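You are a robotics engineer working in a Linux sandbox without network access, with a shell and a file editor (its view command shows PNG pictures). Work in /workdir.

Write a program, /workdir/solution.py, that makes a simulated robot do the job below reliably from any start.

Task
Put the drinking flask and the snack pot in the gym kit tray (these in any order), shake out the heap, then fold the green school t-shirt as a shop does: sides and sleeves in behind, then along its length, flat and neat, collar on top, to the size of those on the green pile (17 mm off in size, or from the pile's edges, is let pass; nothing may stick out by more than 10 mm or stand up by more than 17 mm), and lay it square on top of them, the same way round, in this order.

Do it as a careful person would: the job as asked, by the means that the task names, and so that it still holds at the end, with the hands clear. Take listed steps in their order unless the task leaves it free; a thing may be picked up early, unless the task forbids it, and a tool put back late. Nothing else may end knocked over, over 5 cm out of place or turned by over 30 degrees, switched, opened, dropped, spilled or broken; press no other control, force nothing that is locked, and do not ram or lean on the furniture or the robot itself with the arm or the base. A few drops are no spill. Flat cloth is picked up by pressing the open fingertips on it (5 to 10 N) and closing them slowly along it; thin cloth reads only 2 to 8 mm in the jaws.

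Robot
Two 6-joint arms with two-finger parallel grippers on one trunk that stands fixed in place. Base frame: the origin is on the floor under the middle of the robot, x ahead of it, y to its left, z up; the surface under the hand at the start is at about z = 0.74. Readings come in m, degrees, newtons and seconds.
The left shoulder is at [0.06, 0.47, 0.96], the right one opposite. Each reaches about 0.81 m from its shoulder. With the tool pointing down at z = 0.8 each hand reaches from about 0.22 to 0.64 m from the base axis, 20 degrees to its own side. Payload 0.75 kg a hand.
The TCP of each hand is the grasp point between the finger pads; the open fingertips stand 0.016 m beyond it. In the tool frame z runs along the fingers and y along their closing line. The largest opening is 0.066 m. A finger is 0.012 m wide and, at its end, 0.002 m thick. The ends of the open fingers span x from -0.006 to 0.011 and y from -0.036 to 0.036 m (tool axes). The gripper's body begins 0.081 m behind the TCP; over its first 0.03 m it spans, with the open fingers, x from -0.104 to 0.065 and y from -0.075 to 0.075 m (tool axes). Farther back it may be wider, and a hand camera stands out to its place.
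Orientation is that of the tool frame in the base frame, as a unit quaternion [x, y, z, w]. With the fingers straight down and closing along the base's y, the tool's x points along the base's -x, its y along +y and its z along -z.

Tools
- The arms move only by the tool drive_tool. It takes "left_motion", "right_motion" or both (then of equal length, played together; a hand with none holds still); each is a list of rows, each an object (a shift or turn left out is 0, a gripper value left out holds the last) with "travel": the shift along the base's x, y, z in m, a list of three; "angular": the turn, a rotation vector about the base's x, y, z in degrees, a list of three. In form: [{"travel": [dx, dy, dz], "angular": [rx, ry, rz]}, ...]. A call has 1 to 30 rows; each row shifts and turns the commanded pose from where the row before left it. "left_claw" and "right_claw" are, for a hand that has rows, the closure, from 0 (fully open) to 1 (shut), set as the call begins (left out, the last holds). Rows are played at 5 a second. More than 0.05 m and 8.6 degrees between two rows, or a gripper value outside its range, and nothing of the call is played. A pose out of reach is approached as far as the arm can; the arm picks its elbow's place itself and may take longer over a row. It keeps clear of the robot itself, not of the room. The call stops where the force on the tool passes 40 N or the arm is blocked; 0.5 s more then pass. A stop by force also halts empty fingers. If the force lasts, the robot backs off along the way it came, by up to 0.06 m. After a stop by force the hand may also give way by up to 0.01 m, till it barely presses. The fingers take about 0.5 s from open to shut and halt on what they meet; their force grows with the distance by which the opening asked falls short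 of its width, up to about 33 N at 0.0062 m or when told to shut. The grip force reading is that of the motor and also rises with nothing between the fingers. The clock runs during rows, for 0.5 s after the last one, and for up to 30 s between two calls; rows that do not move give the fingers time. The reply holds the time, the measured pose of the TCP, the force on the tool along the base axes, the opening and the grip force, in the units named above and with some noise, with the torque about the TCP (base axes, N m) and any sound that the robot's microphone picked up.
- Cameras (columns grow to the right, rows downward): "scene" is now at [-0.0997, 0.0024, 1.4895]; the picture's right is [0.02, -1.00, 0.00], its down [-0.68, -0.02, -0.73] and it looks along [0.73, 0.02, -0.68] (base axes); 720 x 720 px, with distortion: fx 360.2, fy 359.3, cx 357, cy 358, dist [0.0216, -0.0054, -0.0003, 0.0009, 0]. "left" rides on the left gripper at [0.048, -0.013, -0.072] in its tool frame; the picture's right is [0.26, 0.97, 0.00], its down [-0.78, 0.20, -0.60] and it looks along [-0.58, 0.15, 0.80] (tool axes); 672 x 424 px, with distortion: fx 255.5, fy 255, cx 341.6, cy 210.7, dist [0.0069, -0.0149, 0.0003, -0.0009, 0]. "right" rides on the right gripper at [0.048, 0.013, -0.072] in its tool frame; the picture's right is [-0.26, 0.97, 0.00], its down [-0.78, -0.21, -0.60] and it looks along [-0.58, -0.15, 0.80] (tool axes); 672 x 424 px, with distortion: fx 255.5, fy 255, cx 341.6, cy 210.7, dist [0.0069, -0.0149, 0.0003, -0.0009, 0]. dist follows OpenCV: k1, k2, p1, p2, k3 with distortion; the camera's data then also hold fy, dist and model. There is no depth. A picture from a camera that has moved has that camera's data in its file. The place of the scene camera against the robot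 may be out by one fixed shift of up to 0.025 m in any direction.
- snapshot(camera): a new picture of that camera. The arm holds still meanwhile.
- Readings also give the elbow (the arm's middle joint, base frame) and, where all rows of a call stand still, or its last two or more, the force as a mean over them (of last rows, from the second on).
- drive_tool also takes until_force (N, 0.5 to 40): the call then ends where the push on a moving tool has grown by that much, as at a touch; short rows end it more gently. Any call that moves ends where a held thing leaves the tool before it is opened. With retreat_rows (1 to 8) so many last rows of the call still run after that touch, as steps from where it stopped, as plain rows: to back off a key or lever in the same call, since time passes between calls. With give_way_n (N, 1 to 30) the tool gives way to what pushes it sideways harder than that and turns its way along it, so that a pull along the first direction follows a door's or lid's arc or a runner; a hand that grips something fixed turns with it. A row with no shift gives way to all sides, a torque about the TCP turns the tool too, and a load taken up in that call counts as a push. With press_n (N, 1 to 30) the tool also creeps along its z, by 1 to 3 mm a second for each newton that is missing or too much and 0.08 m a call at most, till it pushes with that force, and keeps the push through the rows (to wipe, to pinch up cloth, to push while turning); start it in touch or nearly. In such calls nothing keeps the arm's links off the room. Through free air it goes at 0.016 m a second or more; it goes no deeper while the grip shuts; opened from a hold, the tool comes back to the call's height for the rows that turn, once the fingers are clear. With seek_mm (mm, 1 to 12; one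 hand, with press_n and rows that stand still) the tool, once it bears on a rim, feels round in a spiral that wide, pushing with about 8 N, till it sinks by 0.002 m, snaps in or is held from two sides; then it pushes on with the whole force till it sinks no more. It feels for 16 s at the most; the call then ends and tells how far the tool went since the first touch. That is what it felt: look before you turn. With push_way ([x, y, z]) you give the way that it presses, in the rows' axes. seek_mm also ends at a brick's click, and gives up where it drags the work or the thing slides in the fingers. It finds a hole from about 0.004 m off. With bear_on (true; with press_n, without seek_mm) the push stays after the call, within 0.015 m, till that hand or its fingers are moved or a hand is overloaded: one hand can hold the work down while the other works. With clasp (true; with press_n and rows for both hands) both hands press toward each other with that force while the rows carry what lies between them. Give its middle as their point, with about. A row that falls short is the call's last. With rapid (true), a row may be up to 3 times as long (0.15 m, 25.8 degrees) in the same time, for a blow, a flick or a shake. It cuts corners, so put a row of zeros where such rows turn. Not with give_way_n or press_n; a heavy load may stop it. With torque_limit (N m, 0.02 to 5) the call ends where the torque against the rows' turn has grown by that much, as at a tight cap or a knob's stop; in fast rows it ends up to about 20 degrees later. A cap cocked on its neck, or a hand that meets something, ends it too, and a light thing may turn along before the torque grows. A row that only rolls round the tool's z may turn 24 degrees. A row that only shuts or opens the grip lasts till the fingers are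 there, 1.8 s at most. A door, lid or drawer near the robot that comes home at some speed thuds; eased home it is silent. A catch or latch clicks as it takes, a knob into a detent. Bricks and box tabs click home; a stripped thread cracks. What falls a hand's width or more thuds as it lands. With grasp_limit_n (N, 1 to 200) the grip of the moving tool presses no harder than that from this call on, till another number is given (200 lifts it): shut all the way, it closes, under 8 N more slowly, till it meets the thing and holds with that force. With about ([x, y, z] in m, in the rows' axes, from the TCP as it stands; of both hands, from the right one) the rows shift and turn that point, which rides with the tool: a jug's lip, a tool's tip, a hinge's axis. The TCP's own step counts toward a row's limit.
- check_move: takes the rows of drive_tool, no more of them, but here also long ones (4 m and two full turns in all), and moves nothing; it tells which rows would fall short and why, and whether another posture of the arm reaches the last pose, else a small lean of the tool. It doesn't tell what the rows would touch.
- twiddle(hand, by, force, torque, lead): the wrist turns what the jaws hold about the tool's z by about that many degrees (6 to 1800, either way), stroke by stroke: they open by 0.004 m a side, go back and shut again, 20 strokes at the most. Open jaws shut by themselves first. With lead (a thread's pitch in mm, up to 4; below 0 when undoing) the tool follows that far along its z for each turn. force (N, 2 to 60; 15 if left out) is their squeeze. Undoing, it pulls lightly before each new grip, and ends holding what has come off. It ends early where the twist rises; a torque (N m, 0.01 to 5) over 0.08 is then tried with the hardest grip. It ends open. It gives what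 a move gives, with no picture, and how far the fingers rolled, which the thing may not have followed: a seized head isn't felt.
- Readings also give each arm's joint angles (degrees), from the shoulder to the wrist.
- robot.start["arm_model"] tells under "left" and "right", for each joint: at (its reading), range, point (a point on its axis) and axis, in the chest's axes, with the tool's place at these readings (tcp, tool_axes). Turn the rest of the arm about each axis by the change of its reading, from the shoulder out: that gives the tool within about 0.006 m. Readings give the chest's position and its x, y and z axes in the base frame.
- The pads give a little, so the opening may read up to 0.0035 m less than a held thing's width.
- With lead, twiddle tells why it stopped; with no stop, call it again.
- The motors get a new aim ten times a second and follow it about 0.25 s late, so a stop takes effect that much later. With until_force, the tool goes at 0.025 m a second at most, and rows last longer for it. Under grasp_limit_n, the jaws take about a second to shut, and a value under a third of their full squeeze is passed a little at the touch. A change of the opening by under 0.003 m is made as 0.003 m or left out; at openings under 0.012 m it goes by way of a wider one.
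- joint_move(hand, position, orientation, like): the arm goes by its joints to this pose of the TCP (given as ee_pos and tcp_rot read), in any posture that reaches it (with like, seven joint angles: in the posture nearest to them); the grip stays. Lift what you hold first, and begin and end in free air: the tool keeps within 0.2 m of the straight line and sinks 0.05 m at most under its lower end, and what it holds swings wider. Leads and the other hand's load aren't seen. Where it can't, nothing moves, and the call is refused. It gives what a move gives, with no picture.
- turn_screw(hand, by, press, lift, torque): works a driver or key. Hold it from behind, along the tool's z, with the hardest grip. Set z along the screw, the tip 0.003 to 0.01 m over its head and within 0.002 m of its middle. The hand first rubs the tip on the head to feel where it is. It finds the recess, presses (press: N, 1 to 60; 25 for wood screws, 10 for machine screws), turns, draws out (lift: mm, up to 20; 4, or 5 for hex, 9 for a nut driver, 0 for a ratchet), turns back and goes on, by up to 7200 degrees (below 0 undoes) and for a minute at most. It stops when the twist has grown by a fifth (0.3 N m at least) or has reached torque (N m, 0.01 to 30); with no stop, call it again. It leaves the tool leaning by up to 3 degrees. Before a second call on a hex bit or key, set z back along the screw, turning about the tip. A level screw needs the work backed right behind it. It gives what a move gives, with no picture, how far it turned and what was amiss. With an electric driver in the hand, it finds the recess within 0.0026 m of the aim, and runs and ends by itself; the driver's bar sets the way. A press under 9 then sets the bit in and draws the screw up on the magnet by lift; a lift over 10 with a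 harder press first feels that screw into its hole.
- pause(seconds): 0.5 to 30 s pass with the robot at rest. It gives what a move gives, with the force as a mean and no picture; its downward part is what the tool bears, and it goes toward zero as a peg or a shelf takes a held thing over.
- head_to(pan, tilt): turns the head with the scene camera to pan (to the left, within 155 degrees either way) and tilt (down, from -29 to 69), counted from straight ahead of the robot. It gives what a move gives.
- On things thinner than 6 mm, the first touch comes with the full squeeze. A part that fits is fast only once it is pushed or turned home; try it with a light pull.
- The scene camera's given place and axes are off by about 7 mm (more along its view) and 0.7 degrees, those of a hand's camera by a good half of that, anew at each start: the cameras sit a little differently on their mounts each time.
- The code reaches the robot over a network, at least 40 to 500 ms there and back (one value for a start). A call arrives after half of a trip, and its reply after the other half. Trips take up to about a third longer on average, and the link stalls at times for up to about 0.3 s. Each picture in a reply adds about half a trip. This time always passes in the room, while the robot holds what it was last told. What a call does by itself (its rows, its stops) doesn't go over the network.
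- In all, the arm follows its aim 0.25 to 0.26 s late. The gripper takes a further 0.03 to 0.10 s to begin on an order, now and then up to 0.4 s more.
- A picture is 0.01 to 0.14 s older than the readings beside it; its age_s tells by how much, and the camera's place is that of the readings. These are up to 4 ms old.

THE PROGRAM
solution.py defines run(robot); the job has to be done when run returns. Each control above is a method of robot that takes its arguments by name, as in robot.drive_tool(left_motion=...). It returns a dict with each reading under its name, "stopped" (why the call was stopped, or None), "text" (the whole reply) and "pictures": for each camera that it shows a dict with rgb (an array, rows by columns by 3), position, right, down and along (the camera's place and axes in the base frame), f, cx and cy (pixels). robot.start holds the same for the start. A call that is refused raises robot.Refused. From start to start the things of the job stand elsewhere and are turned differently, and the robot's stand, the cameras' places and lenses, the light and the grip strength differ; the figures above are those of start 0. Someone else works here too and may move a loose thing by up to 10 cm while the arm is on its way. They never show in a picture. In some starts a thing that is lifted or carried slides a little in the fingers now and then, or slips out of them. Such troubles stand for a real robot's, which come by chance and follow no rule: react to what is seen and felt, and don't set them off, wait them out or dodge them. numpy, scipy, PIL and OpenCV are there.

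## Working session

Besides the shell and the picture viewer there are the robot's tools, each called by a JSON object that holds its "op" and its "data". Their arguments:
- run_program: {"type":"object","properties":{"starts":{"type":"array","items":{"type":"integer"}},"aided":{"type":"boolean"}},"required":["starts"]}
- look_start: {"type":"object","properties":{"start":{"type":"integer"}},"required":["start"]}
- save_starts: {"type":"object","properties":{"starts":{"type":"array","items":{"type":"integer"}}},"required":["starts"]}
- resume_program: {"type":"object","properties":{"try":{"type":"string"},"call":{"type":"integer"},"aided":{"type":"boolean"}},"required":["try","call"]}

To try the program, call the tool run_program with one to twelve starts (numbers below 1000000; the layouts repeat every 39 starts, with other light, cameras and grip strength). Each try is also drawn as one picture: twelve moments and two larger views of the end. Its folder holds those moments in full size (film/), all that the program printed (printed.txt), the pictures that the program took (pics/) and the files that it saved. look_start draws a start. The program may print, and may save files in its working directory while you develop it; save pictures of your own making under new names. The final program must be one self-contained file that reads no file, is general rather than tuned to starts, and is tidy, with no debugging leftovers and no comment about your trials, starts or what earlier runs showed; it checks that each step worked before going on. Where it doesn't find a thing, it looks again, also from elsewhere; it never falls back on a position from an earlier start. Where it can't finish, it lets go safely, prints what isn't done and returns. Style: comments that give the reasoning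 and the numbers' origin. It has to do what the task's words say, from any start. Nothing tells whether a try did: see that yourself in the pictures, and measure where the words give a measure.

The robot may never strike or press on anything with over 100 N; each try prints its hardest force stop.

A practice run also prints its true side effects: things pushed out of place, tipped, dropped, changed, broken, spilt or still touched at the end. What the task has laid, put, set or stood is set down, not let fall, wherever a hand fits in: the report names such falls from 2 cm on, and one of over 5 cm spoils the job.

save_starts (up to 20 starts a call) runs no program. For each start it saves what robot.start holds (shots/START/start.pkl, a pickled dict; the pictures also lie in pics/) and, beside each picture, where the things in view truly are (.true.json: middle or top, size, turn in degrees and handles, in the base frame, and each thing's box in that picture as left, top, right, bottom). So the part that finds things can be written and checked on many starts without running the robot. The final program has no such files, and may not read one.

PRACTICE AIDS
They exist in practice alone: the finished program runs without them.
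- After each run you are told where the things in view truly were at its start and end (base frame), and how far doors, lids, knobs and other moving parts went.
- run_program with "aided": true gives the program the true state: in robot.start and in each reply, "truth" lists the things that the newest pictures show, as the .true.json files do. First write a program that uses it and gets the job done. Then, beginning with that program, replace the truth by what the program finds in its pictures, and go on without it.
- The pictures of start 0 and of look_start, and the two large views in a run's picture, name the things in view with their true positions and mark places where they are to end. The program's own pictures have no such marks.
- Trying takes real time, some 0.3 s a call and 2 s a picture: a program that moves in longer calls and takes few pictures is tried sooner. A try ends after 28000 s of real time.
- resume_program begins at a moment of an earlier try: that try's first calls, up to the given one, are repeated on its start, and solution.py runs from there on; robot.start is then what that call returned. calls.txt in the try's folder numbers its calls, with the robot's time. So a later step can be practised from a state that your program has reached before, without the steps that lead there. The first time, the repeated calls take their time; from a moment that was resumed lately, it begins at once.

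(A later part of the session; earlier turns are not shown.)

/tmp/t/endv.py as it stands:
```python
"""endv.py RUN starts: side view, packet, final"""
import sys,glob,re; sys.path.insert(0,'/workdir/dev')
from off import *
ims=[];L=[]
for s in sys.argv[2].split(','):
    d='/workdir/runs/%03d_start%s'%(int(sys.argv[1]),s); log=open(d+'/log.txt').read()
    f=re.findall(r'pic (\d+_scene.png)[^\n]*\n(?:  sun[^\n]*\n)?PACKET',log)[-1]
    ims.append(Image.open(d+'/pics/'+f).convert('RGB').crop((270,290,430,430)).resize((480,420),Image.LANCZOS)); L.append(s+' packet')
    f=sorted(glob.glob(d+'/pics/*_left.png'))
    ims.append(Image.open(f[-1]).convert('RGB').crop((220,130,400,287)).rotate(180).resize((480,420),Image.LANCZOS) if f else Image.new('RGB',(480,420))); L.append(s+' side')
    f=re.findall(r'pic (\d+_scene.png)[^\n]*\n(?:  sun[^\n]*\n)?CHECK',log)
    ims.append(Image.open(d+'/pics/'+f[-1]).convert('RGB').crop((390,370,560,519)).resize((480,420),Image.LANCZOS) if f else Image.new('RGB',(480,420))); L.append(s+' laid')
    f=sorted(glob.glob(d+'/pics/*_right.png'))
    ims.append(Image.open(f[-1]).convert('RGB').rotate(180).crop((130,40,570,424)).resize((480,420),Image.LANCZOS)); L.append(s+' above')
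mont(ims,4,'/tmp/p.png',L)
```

View /tmp/p.png

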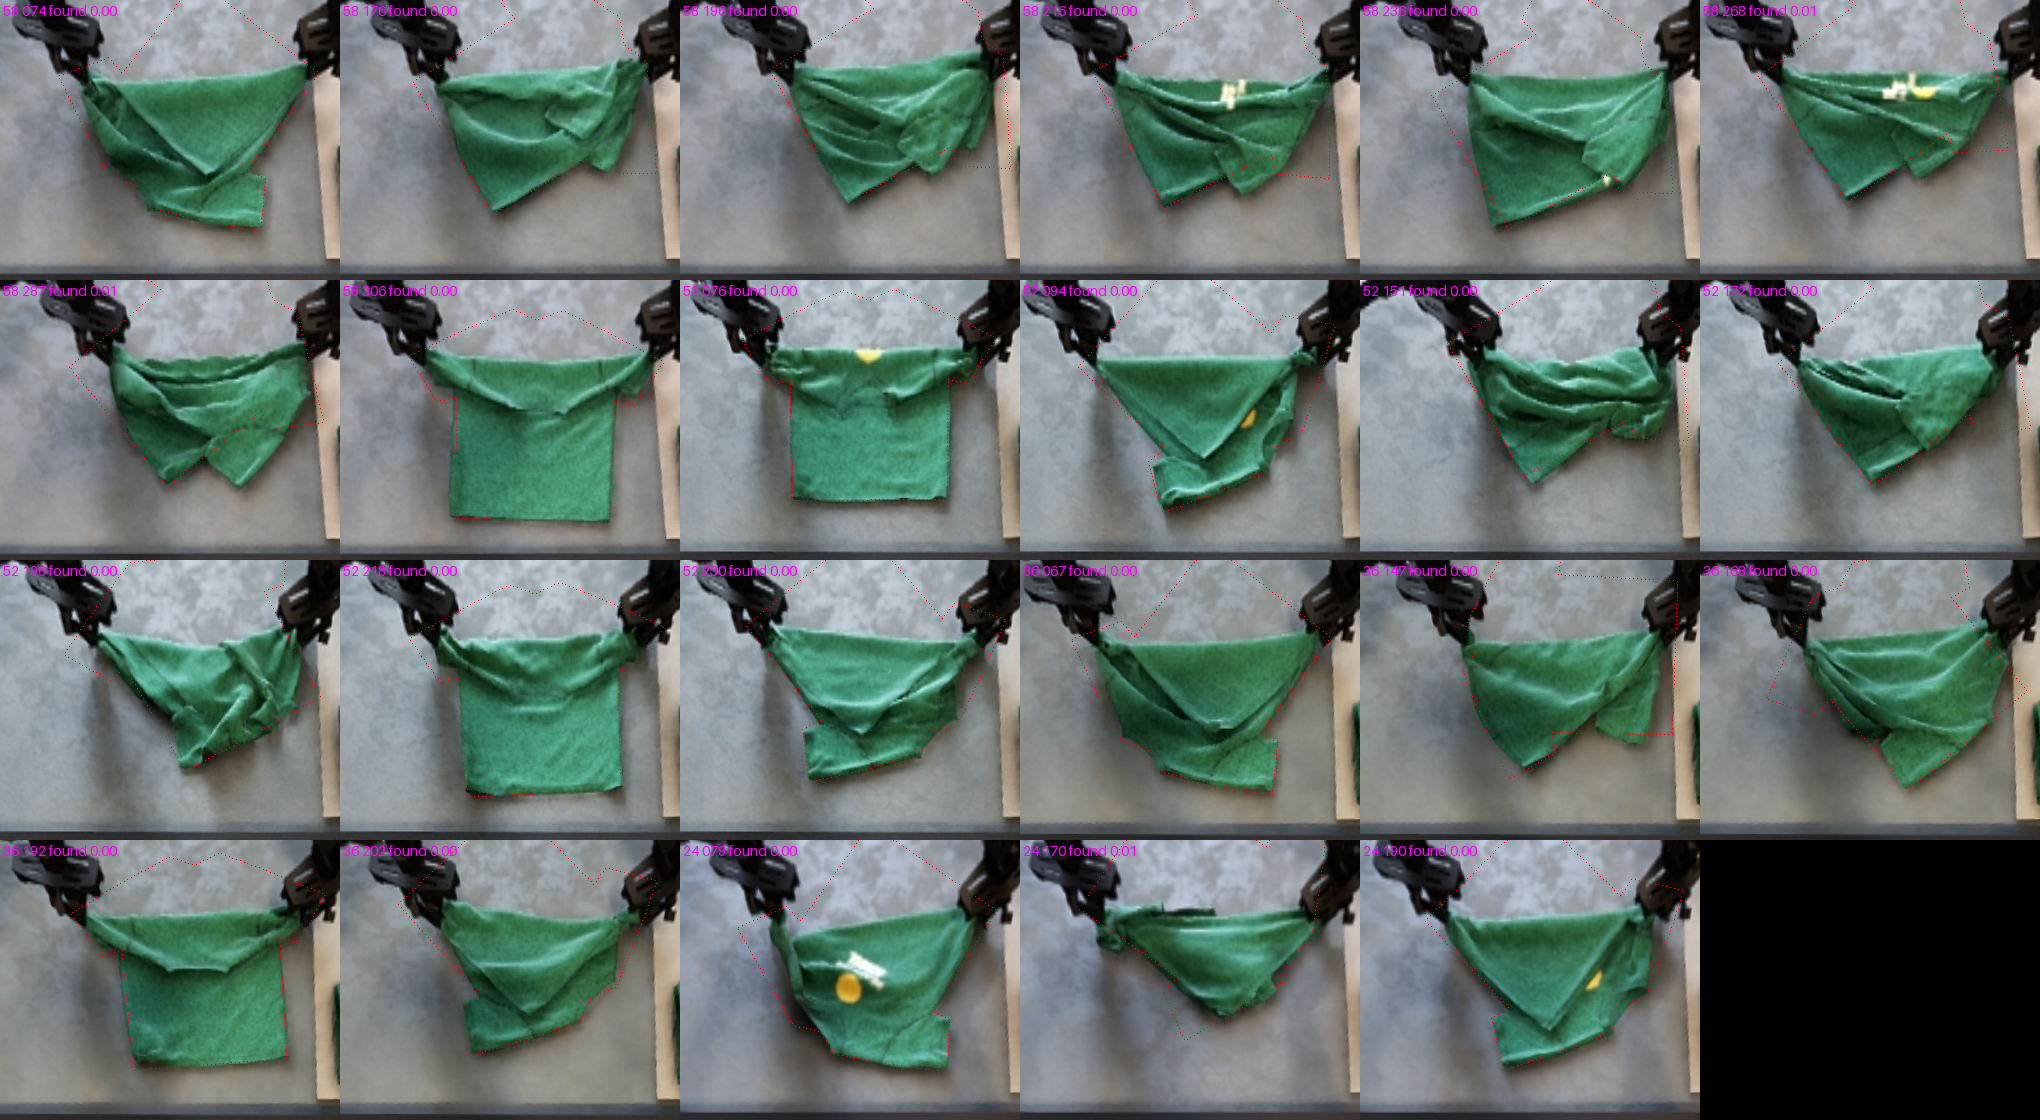

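```bash
cd /tmp/t; python3 endv.py 056 52,54,49,47,34; cd /workdir/runs; awk '/^END below/{f=1} f' 056_start54/log.txt | grep -v '  sun' | cut -c1-190 | head -32; grep -B4 -A3 '^TROUBLE a move' 056_start50/log.txt | cut -c1-260
```

```text
END below [ 0.357 -0.209  4.004] goal [ 0.357 -0.205  4.004] end [ 0.289 -0.215  2.4  ] half 0.07 skew -0.1
[2021|236.2] lay_on_pile  L [ 0.304 -0.15   0.8  ] e=[ -8  -1 -12] l=28 F=[ 10 -24  -3] w=5.8 R [ 0.316 -0.284  0.81 ] e=[-1  5 -2] l=22 F=[ 7  8 -4] w=6.7
  pic 165_scene.png [[0.463, -0.227, 0.794], [0.472, -0.25, 0.799], [0.387, -0.22, 0.794], [0.429, -0.255, 0.808]] [0.485, -0.22, 0.793] open 0.26 top 0.833
STEER -0.0225 0.0118 -2.9 held [ 0.07  -0.004]
[2051|237.4] lay_on_pile  L [ 0.278 -0.135  0.805] e=[-14  -2 -12] l=29 F=[  8 -24  -4] w=5.8 R [ 0.289 -0.273  0.807] e=[-2  6  0] l=22 F=[ 7 10 -3] w=6.7
  pic 167_scene.png [[0.436, -0.216, 0.794], [0.445, -0.239, 0.799], [0.358, -0.209, 0.794], [0.401, -0.243, 0.808]] [0.458, -0.21, 0.794] open 0.25 top 0.83
STEER 0.004 -0.0016 -2.2 held [ 0.069 -0.005]
[2072|238.3] lay_on_pile  L [ 0.278 -0.135  0.805] e=[-19  -4 -12] l=29 F=[  2 -11  -4] w=5.8 R [ 0.289 -0.273  0.807] e=[-2  6  2] l=23 F=[ 6 10 -1] w=6.7
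  pic 169_scene.png [[0.435, -0.216, 0.794], [0.444, -0.239, 0.799], [0.358, -0.208, 0.794], [0.401, -0.243, 0.808]] [0.457, -0.21, 0.793] open 0.25 top 0.829
STEER 0.0053 -0.0019 -2.3 held [ 0.068 -0.005]
[2092|239.2] lay_on_pile  L [ 0.28  -0.133  0.806] e=[-21  -5 -11] l=29 F=[-1 -8 -3] w=5.8 R [ 0.289 -0.272  0.806] e=[-1  6  3] l=23 F=[4 9 1] w=6.7
  pic 171_scene.png [[0.435, -0.216, 0.794], [0.444, -0.239, 0.799], [0.358, -0.208, 0.794], [0.401, -0.243, 0.808]] [0.457, -0.21, 0.793] open 0.25 top 0.829
STEER 0.004 -0.0027 -1.4 held [ 0.068 -0.004]
[2118|240.5] grip         L [ 0.299 -0.124  0.805] e=[ -3   4 -11] l=28 F=[ 2 -5 -2] w=21.8 R [ 0.292 -0.28   0.804] e=[ 2 -2  2] l=23 F=[-2  0  3] w=21.6
[2137|242.2] lay_on_pile  L [ 0.27  -0.099  0.872] e=[ -6   6 -23] l=27 F=[ 0 -2 -6] w=21.8 R [ 0.264 -0.307  0.878] e=[-2 -2 -4] l=22 F=[ 1  0 -5] w=21.6
[2142|246.2] lay_on_pile  L [0.376 0.099 0.862] e=[-4 -1 -8] l=34 F=[ 9 -8 -5] w=66.0 R [ 0.33  -0.518  0.958] e=[ 0  2 -2] l=1 F=[-5  1 -3] w=66.0
  pic 175_left.png
[2148|249.4] park         L [0.323 0.398 0.959] e=[-7 -2 -1] l=1 F=[ 0 -1 -7] w=66.0 R [ 0.33  -0.421  0.959] e=[ 0 -1 -1] l=1 F=[-6 -2 -3] w=66.0
  pic 177_scene.png [[0.435, -0.217, 0.793], [0.444, -0.244, 0.802], [0.359, -0.212, 0.794], [0.399, -0.25, 0.807]] [0.454, -0.221, 0.794] open 0.26 top 0.821
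CHECK print 1214 [-0.009 -0.014] -10.9 beyond [-0.03  -0.017 -0.016  0.008]
LAID shirt [0.352, -0.214, 0.8] [[0.263, -0.127, 0.81], [0.258, -0.298, 0.802], [0.446, -0.31, 0.806], [0.445, -0.125, 0.795]] 0.821
LAID pile [([0.372, -0.208, 0.777], -86.0), ([0.384, -0.211, 0.756], -88.0)]
  pic 178_scene.png [[0.435, -0.217, 0.793], [0.444, -0.244, 0.802], [0.359, -0.212, 0.794], [0.399, -0.25, 0.807]] [0.454, -0.221, 0.794] open 0.26 top 0.821
[2158|254.4] push_pile    R [ 0.372 -0.092  0.751] e=[ 0 -4 -4] l=26 F=[0 2 3] w=66.0
[2161|257.0] press        R [ 0.371 -0.093  0.743] e=[  0  -5 -12] l=26 F=[-2 -2  8] w=66.0
[2196|260.9] push_pile    R [ 0.367 -0.211  0.759] e=[-5 -4 -5] l=26 F=[ 6 10 -5] w=66.0
[2205|264.3] push_pile    R [ 0.332 -0.521  0.958] e=[ 2 -1 -2] l=1 F=[ 4 -1 -2] w=66.0
  pic 184_scene.png [[0.437, -0.319, 0.793], [0.443, -0.347, 0.802], [0.361, -0.309, 0.794], [0.398, -0.35, 0.807]] [0.455, -0.325, 0.794] open 0.26 top 0.821
SLID [ 0.37  -0.31   1.004] to -0.3 home [ 0.366 -0.3    2.534]
   shirt [0.353, -0.31, 0.8] [[0.253, -0.388, 0.802], [0.44, -0.413, 0.806], [0.456, -0.232, 0.81], [0.271, -0.217, 0.809]] 0.821
   pile [([0.375, -0.302, 0.777], -90.0), ([0.385, -0.304, 0.756], -91.0)]
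[2210|266.7] inspect      R [ 0.361 -0.326  1.012] e=[ 1 -3  2] l=23 F=[-9 -3 -3] w=66.0
  pic 082_scene.png [[0.406, -0.156, 1.182], [0.398, -0.006, 1.125], [0.42, 0.262, 1.214], [0.402, -0.02, 0.897]] [0.371, 0.199, 0.979] open 0.2 top 1.225
  marks 1113
SAG 0.015 span 0.415
[1143|120.8] spread       L [0.36  0.273 0.932] e=[0 0 0] l=22 F=[ 7 -4  0] w=4.2 R [ 0.357 -0.134  0.929] e=[0 0 0] l=21 F=[ 5  8 -2] w=3.4 stopped in row 8 (right hand): the force on the tool passed its limit at 40 N (the readings are from after the stop); t
TROUBLE a move was stopped: stopped in row 8 (right hand): the force on the tool passed its limit at 40 N (the readings are from after the stop); the commanded pose is now the measured one
[1178|122.8] lay_aside    L [0.354 0.33  0.795] e=[-6  3  0] l=6 F=[-6  4  3] w=4.2 R [ 0.353 -0.084  0.801] e=[-4 -4  6] l=7 F=[-6 -8  1] w=3.4
[1202|124.1] grip         L [0.355 0.33  0.793] e=[-5  3  0] l=6 F=[-4  2 -2] w=30.2 R [ 0.354 -0.083  0.8  ] e=[-3 -3  6] l=7 F=[-4 -7  2] w=30.5
[1211|127.0] park         L [0.325 0.399 0.958] e=[-5 -1 -2] l=1 F=[-2  1 -6] w=66.1 R [ 0.331 -0.418  0.967] e=[1 2 7] l=1 F=[8 1 0] w=66.1
```

View /tmp/p.png

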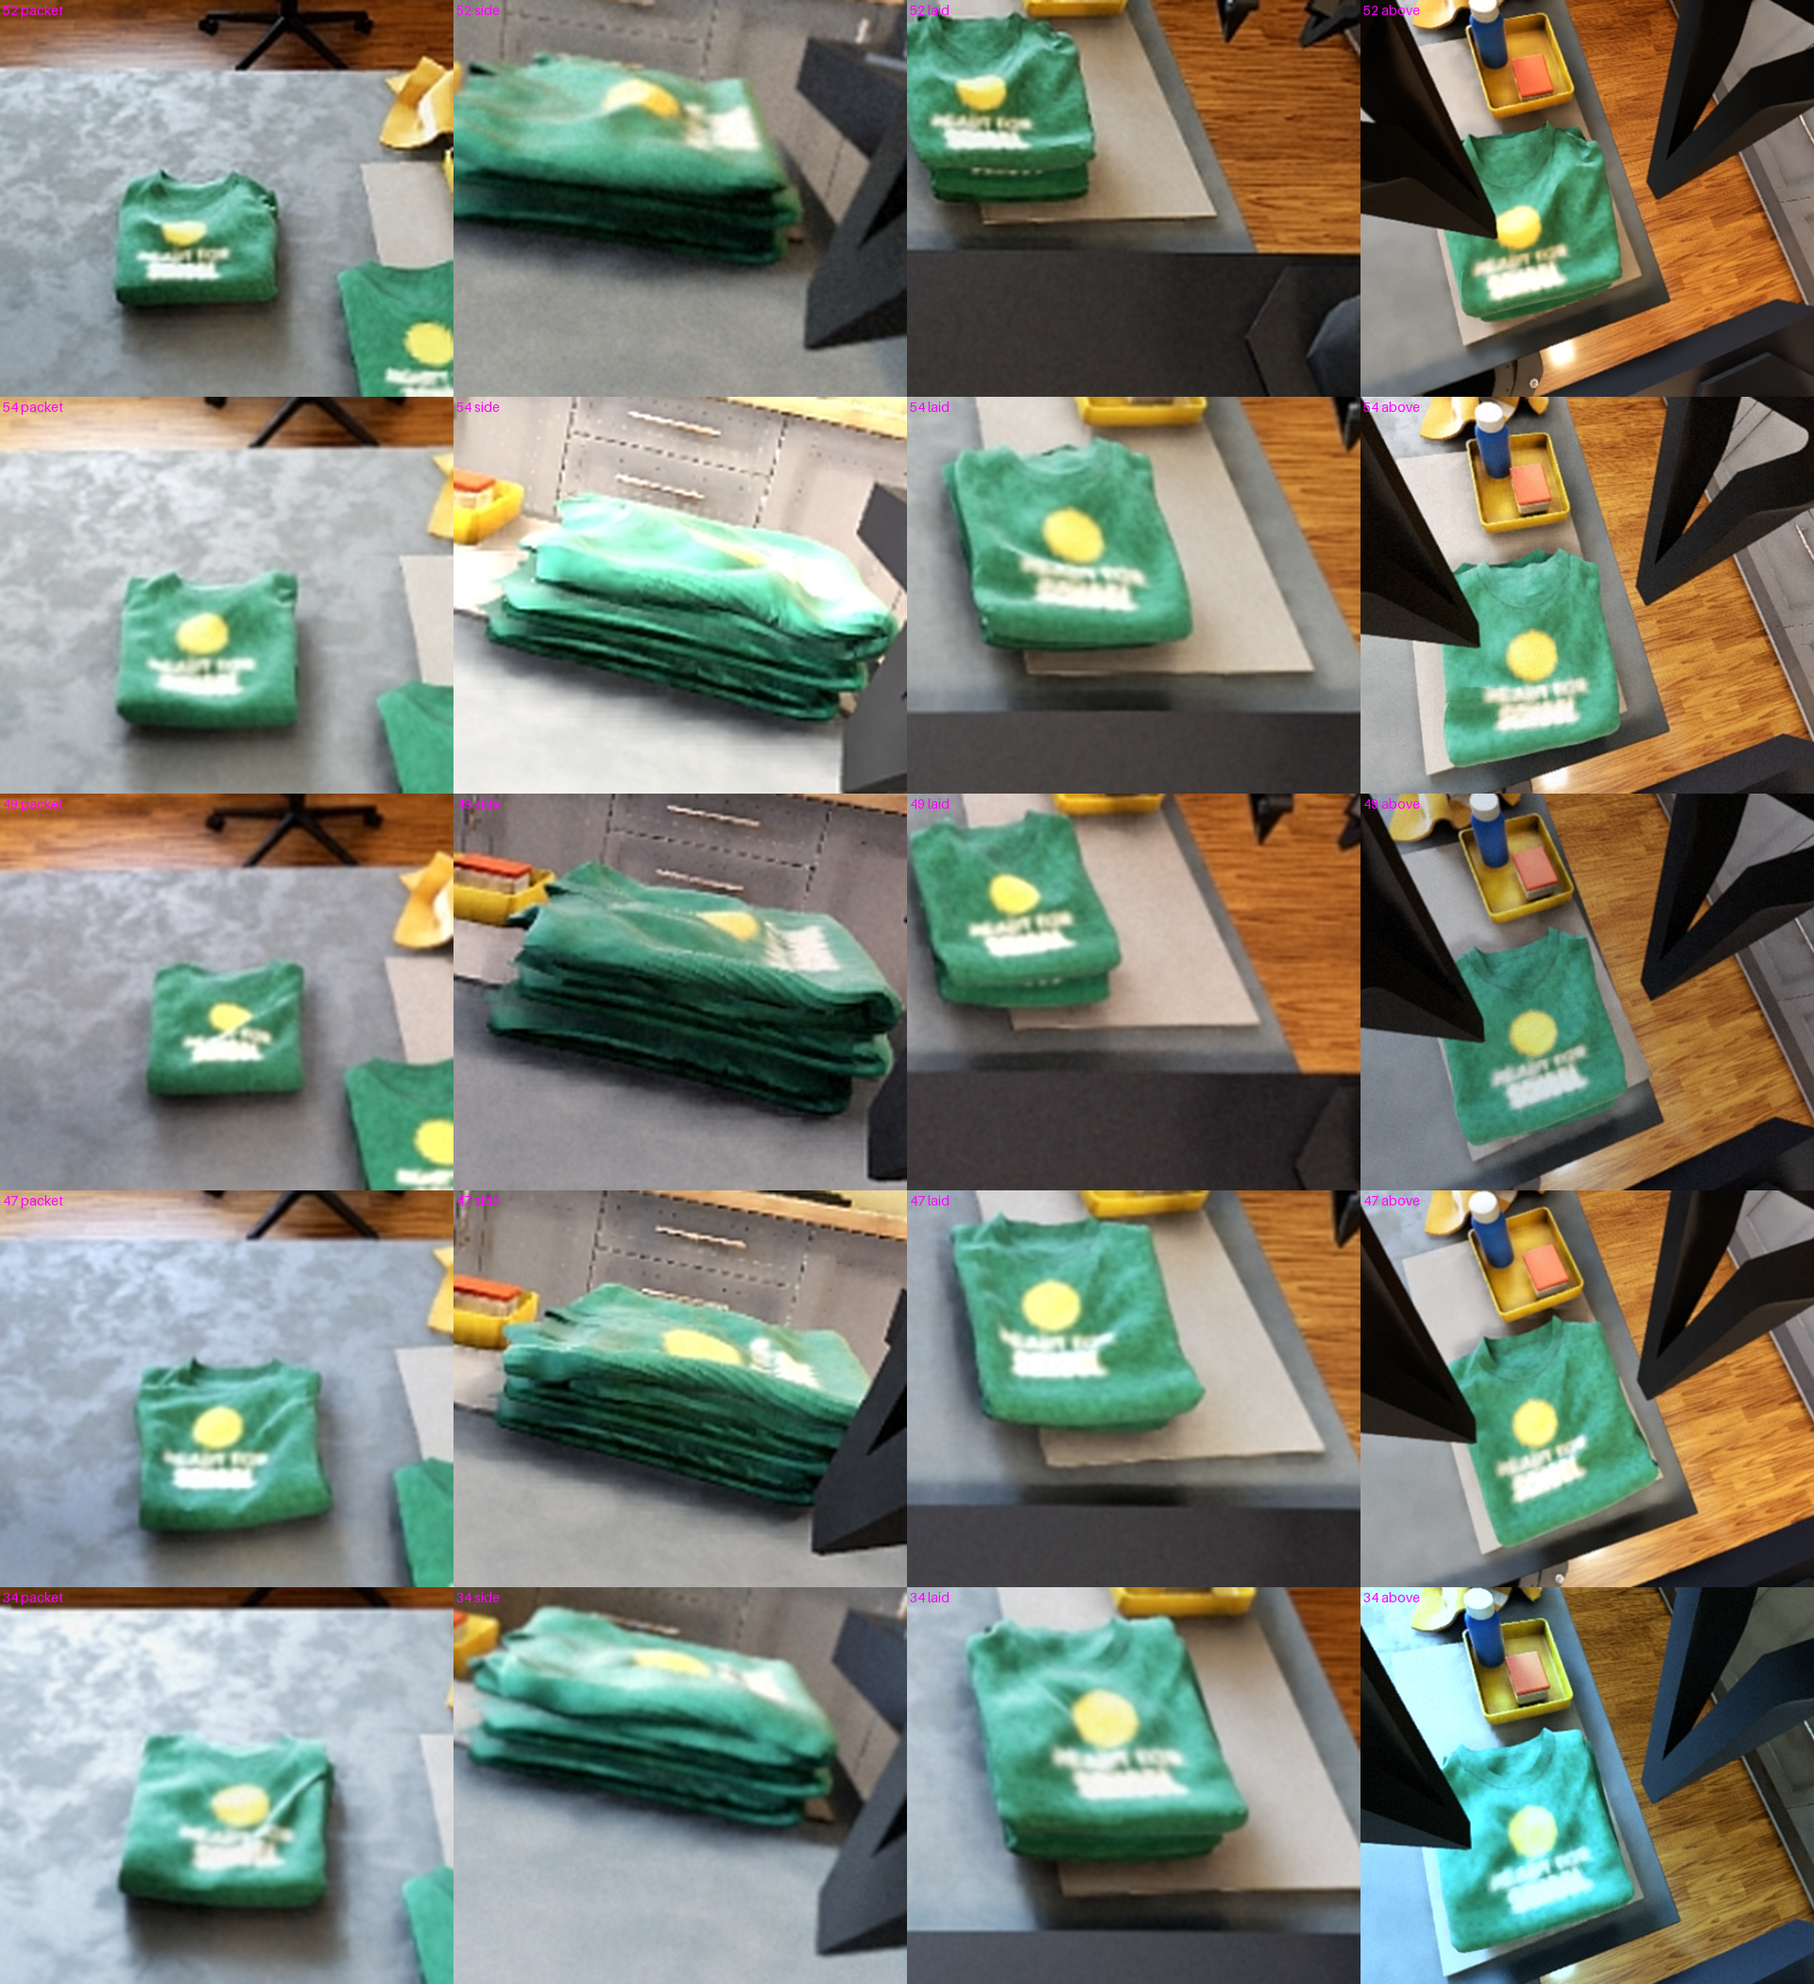

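```bash
cd /workdir/dev; wc -l *.py; cat b.sh build.sh; cat fold.py
```

```text
   131 bench.py
    23 cam.py
   107 camera.py
   218 cloth.py
    74 debug.py
    26 e1.py
    24 fake.py
   178 fold.py
   161 handle.py
    76 job.py
   141 lib0.py
     2 m1.py
     9 mont.py
   203 motion.py
    27 off.py
   137 pile.py
    11 sheet.py
   124 stow.py
    25 t_cal.py
    29 t_col.py
    22 t_th.py
   117 things.py
   114 unfold.py
  1979 total
#!/bin/sh
/workdir/dev/build.sh motion camera things bench stow cloth handle unfold fold pile job debug "$@"
#!/bin/sh
# usage: build.sh part part ...
cd /workdir; : > solution.py
for p in "$@"; do cat dev/$p.py >> solution.py; done
python3 -m py_compile solution.py && rm -rf __pycache__


# ----------------------------------------------------------------------------------------------
# Folding
# ----------------------------------------------------------------------------------------------
# The shirt lies across the table, its collar at either hand.
# The widths wanted, from hem to collar. The hem must not show beside the chest, which spreads by 1 cm.
TAPER = np.linspace(PACKET_WIDE - 0.023, PACKET_WIDE - 0.011, 7)
STRIP_AT = np.array([0.462, 0.03])      # the middle of the strip, once it lies straight ahead
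SLIDE = 3               # newtons: enough to take the cloth along, which slides on the table as a whole


def lay_by_side(bench, collar_hand):
    """Held at hem and shoulder, the shirt hangs with what lies beyond the grips folded over. It is laid
    towards the robot, as its lower end sticks out the way the fingers lean and would else land in a pleat.
    The face that the robot sees lands underneath. Returns whether that is the front."""
    swing = 90 - bearing(bench.spot("left") - bench.spot("right"))      # the fingers turn with the fold
    out = {"right": outwards("right", (0.45, -0.095)), "left": outwards("left", (0.45, 0.26))}
    yaws = {hand: out[hand] + np.clip(wrap(yaw_of(bench.wish[hand]) + swing - out[hand]), -100, 100) for hand in HANDS}
    ys, facing = hang_taut(bench, -0.095, yaws)
    paths = abreast(ys, LAY_FAR, yaws)
    for hand in HANDS:
        paths[hand][-1][0][1] -= SIDE[hand] * 0.004
    if collar_hand == "right":      # laid askew, the far sleeve comes within its reach
        for (tip, _), shift in zip(paths["left"][2:], (0.02, 0.045, 0.06)):
            tip[:2] += (shift, -shift / 12)
    spread(bench, paths)
    return facing


def first_side(bench, hem_hand, collar_hand):
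    """Each time it is taken by its far side and laid again, the shirt turns over. Lifted face up by a fold
    line, it lets that side and its sleeve drop behind it, and ends face down with them on top. Returns its
    picture, its pose, its open side and how far the crease is from the middle line at hem and sleeve."""
    side, held = -SIDE[collar_hand], BY_EDGE
    for attempt in range(5):        # each pinch twists front against back a little, so more would not help
        face_down = lay_by_side(bench, collar_hand)
        hem, yaw = bench.spot(hem_hand), bearing(bench.spot(collar_hand) - bench.spot(hem_hand))
        wipe_off(bench, dict.fromkeys(HANDS, way(180)), {hand: aloft(hand, ASIDE[hand], 0.15) for hand in HANDS})
        cloth, edge = see_shirt(bench), EDGE[EDGE[:, 1] * side > -0.06]
        pose = cloth.fit(np.r_[hem + turned((-0.015, held[0] * side), yaw), yaw], edge)
        astray = np.mean(np.abs(cloth.gaps(on_shirt(pose, edge))) > 0.012)
        crease = (cloth.sides(pose, np.linspace(0.03, 0.36, 7)) * -side).max(1)
        log('FLAT', face_down, np.round(pose, 3).tolist(), 'astray', round(astray, 2), 'crease', np.round(crease, 3), 'print', len(cloth.print))  #dbg
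        # The second side makes up for this one's error, but the collar has to stay near the middle.
        if face_down and astray < 0.3 and np.all(np.abs(crease - TAPER / 2) < np.linspace(0.024, 0.018, 7)):
            return cloth, pose, side, (crease[0], np.median(crease[4:]))
        if face_down and attempt > 2:
            break
        held, grips = BY_EDGE if face_down else FOLD_LINE, {}
        for hand, end, aside, sense in zip((hem_hand, collar_hand), (0.0, 0.39), held, (1, -1)):
            inwards, steps = way(pose[2]) * sense, np.arange(-0.04, 0.045, 0.001)
            line = on_shirt(pose, (end, aside * side)) + steps[:, None] * inwards
            first = np.argmax(cloth.gaps(line) < 0)
            log('  edge', round(steps[first], 3))  #dbg
            if astray > 0.45 or abs(steps[first]) > 0.03:
                raise Trouble("the shirt does not lie flat")
            grips[hand] = (line[first], inwards, bearing(inwards))
        take_hold(bench, grips)
    raise Trouble("the first side does not fold")


def second_side(bench, hands, cloth, pose, side, creases):
    """Turns the open side over by the hem's corner and the sleeve's tip. The fingers close across the
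    fold, so that the cloth has only to bend at their ends, not to twist."""
    out, grips = way(pose[2] + 90) * side, {}
    for hand, part in zip(hands, ("hem", "sleeve")):
        tip, inner = on_shirt(pose, CORNERS[part, side])
        corner = cloth.corner_near(tip, inner)
        if corner is None:
            raise Trouble(f"the {part} is not where it should be")
        log('SIDE2', np.round(in_shirt(pose, corner), 3))  #dbg
        grips[hand] = (corner, unit(inner - tip), pose[2])
    take_hold(bench, grips)
    paths = {}
    for hand, crease, wide in zip(hands, creases, TAPER[[0, -1]]):
        # Shutting, the inner finger has drawn the whole shirt after it by half the opening.
        start = bench.spot(hand)
        reach = (start - pose[:2]) @ out - (wide - crease) - PINCH / 2
        paths[hand] = [(at(start - out * 2 * reach * share, rise * reach + above), None) for share, rise, above in
                       ((0.15, 0.45, 0.025), (0.5, 0.75, 0.025), (0.85, 0.4, 0.016), (1, 0, 0.012))]
    carry(bench, paths, speed=0.13, rows=[2, 3, 3, 2])
    bench.look()  #dbg
    wipe_off(bench, dict.fromkeys(HANDS, -out), {hand: (PARK[hand], tool(-30 * SIDE[hand])) for hand in HANDS})


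def see_strip(bench, yaw):
    cloth = see_shirt(bench, 0.008)
    pose, length, widths = cloth.oblong(yaw)
    log('STRIP', np.round(pose, 3), round(length, 3), np.round(widths, 3))  #dbg
    if abs(length - SHIRT_LONG) > 0.04 or np.abs(widths - TAPER).max() > 0.03:
        raise Trouble("the sides are not folded in neatly")
    return cloth, pose, length


def slide_strip(bench, pose, sense):
    """The shut fingers press on the strip and slide it round by the side `sense`, till it lies straight
    ahead with the collar towards the robot."""
    start, turn = on_shirt(pose, (SHIRT_LONG / 2, 0)), wrap(180 - pose[2]) * 1.05       # soft arms give some back

    def hands_at(share, heights):
        # Going ahead first and aside last, its corners stay on the table and off the board.
        ahead, aside = math.sin(share * math.pi / 2), 1 - math.cos(share * math.pi / 2)
        middle, yaw = start + (STRIP_AT - start) * (ahead, aside), pose[2] + turn * share
        spots = {hand: middle + way(yaw) * (0.028 + 0.112 * sense * SIDE[hand]) for hand in HANDS}
        return {hand: (at(spots[hand], heights[hand]),
                       tool(yaw - 135 * sense - 50 * SIDE[hand], 10, outwards(hand, spots[hand]))) for hand in HANDS}

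    above, low = (hands_at(0, dict.fromkeys(HANDS, height)) for height in (0.1, 0.04))
    bench.go({hand: [above[hand], low[hand]] for hand in HANDS}, claw=1)
    bench.move({hand: [(at(low[hand][0], 0.012) - bench.lag(hand), None)] for hand in HANDS}, speed=0.06)
    bench.press(HANDS, SLIDE, rows=8)
    steps = [hands_at(share, {hand: bench.aim[hand][0][2] - TABLE for hand in HANDS}) for share in np.arange(1, 7) / 6]
    bench.go({hand: [step[hand] for step in steps] for hand in HANDS}, speed=0.09, press_n=SLIDE, push_way=[0, 0, -1])
    bench.go({hand: [(bench.aim[hand][0] + UP * 0.09, None), (at((0.38, 0.03 + 0.25 * SIDE[hand]), 0.15), tool(-70 * SIDE[hand], 15))]
              for hand in HANDS}, claw=closure(PINCH))


def corner_turn(hand, yaw, lean, swing=135):
    """The tool's turn at a near corner of cloth that stretches away towards `yaw`. It closes along the
    corner's bisector and leans in from the side, which keeps the two grippers' bodies apart. `swing`
    runs down to 40 degrees as the cloth is turned over."""
    return tool(yaw - swing * SIDE[hand], lean, yaw - max(swing * 2 / 3, 38) * SIDE[hand])


def corner_grips(cloth, frame, ahead):
    """For the near corners, which lie so far ahead in `frame`. The outer finger starts on the table beyond
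    the corner, so that it gathers all layers."""
    sides = cloth.sides(frame, [ahead + 0.03])[0, ::-1]
    return {hand: (on_shirt(frame, (ahead, side)), way(frame[2] - 45 * SIDE[hand]), corner_turn(hand, frame[2], 13))
            for hand, side in zip(HANDS, sides)}


def turn_strip(bench, collar_hand):
    """Both hands reach both of its ends only if it lies straight ahead. Returns its pose and the grips
    for its shoulders."""
    cloth, pose, length = see_strip(bench, 90 * SIDE[collar_hand])
    for near_hand in (collar_hand, "right", "right"):       # for a second go, its far end is nearer to the left one
        slide_strip(bench, pose, SIDE[near_hand])
        cloth, pose, length = see_strip(bench, 180)
        grips = corner_grips(cloth, from_other_end(pose, length), 0.021)    # the shoulders slope by that much
        if (abs(wrap(pose[2] - 180)) < 9 and abs(pose[1] - STRIP_AT[1]) < 0.03
                and all(in_reach(hand, point + inwards * INSET) for hand, (point, inwards, _) in grips.items())):
            return pose, grips
    raise Trouble("the shirt does not slide into place")


def fold_length(bench, pose, grips):
    """The shoulders go over onto the hem, which leaves the chest on top and all else under it."""
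    take_hold(bench, grips, 0.056)
    yaw, half = wrap(pose[2] - 180), np.linalg.norm(grips["left"][0] - grips["right"][0]) / 2 - 0.015

    def follow(frame, stations, speed, **options):
        """Stations are (ahead, height, lean, swing)."""
        carry(bench, {hand: [(at(on_shirt(frame, (ahead, half * SIDE[hand])), height), corner_turn(hand, yaw, lean, swing))
                             for ahead, height, lean, swing in stations] for hand in HANDS}, speed=speed, **options)

    # Drawn towards the robot first, the strip lies taut. The higher the hands, the nearer its hem comes,
    # till the right one, whose wrist is bent the more, reaches past it.
    held = np.r_[(bench.spot("left") + bench.spot("right")) / 2, yaw]
    follow(held, [(0, 0.02, 18, 135)], 0.1)
    for height in (0.1, 0.14, 0.18):
        follow(held, [(min(0.255 - held[0], 0), height, 20 + 100 * height, 128)], 0.1)
        cloth = see_shirt(bench, 0.008)
        drawn = cloth.rear(pose)
        hem = np.r_[on_shirt(pose, (drawn, cloth.sides(pose, drawn + np.array([0.03, 0.06])).mean())), yaw]
        log('HEM', np.round(hem, 3), 'half', round(half, 3))  #dbg
        if np.linalg.norm(on_shirt(hem, (0.03, -half)) - SHOULDER["right"][:2]) < 0.725:
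            break
    # Rolled over low and briskly, the sleeves have neither room nor time to swing out from under the chest.
    # The roll pushes the hem on by 2 cm, and the chest is to be the longer half by 6 cm, of which the neck
    # and the cloth beyond the grips make up 4.
    follow(hem, [(-0.3, (height + 0.1) / 2, 35, 115), (-0.2, 0.095, 40, 95), (-0.1, 0.09, 46, 70), (-0.022, 0.08, 46, 52),
                 (0.018, 0.05, 46, 42), (0.037, 0.025, 46, 38)], 0.5, rapid=True)
    wipe_off(bench, {hand: way(yaw + 40 * SIDE[hand]) for hand in HANDS},
             {hand: (PARK[hand], tool(-20 * SIDE[hand])) for hand in HANDS}, rise=0.008)
```

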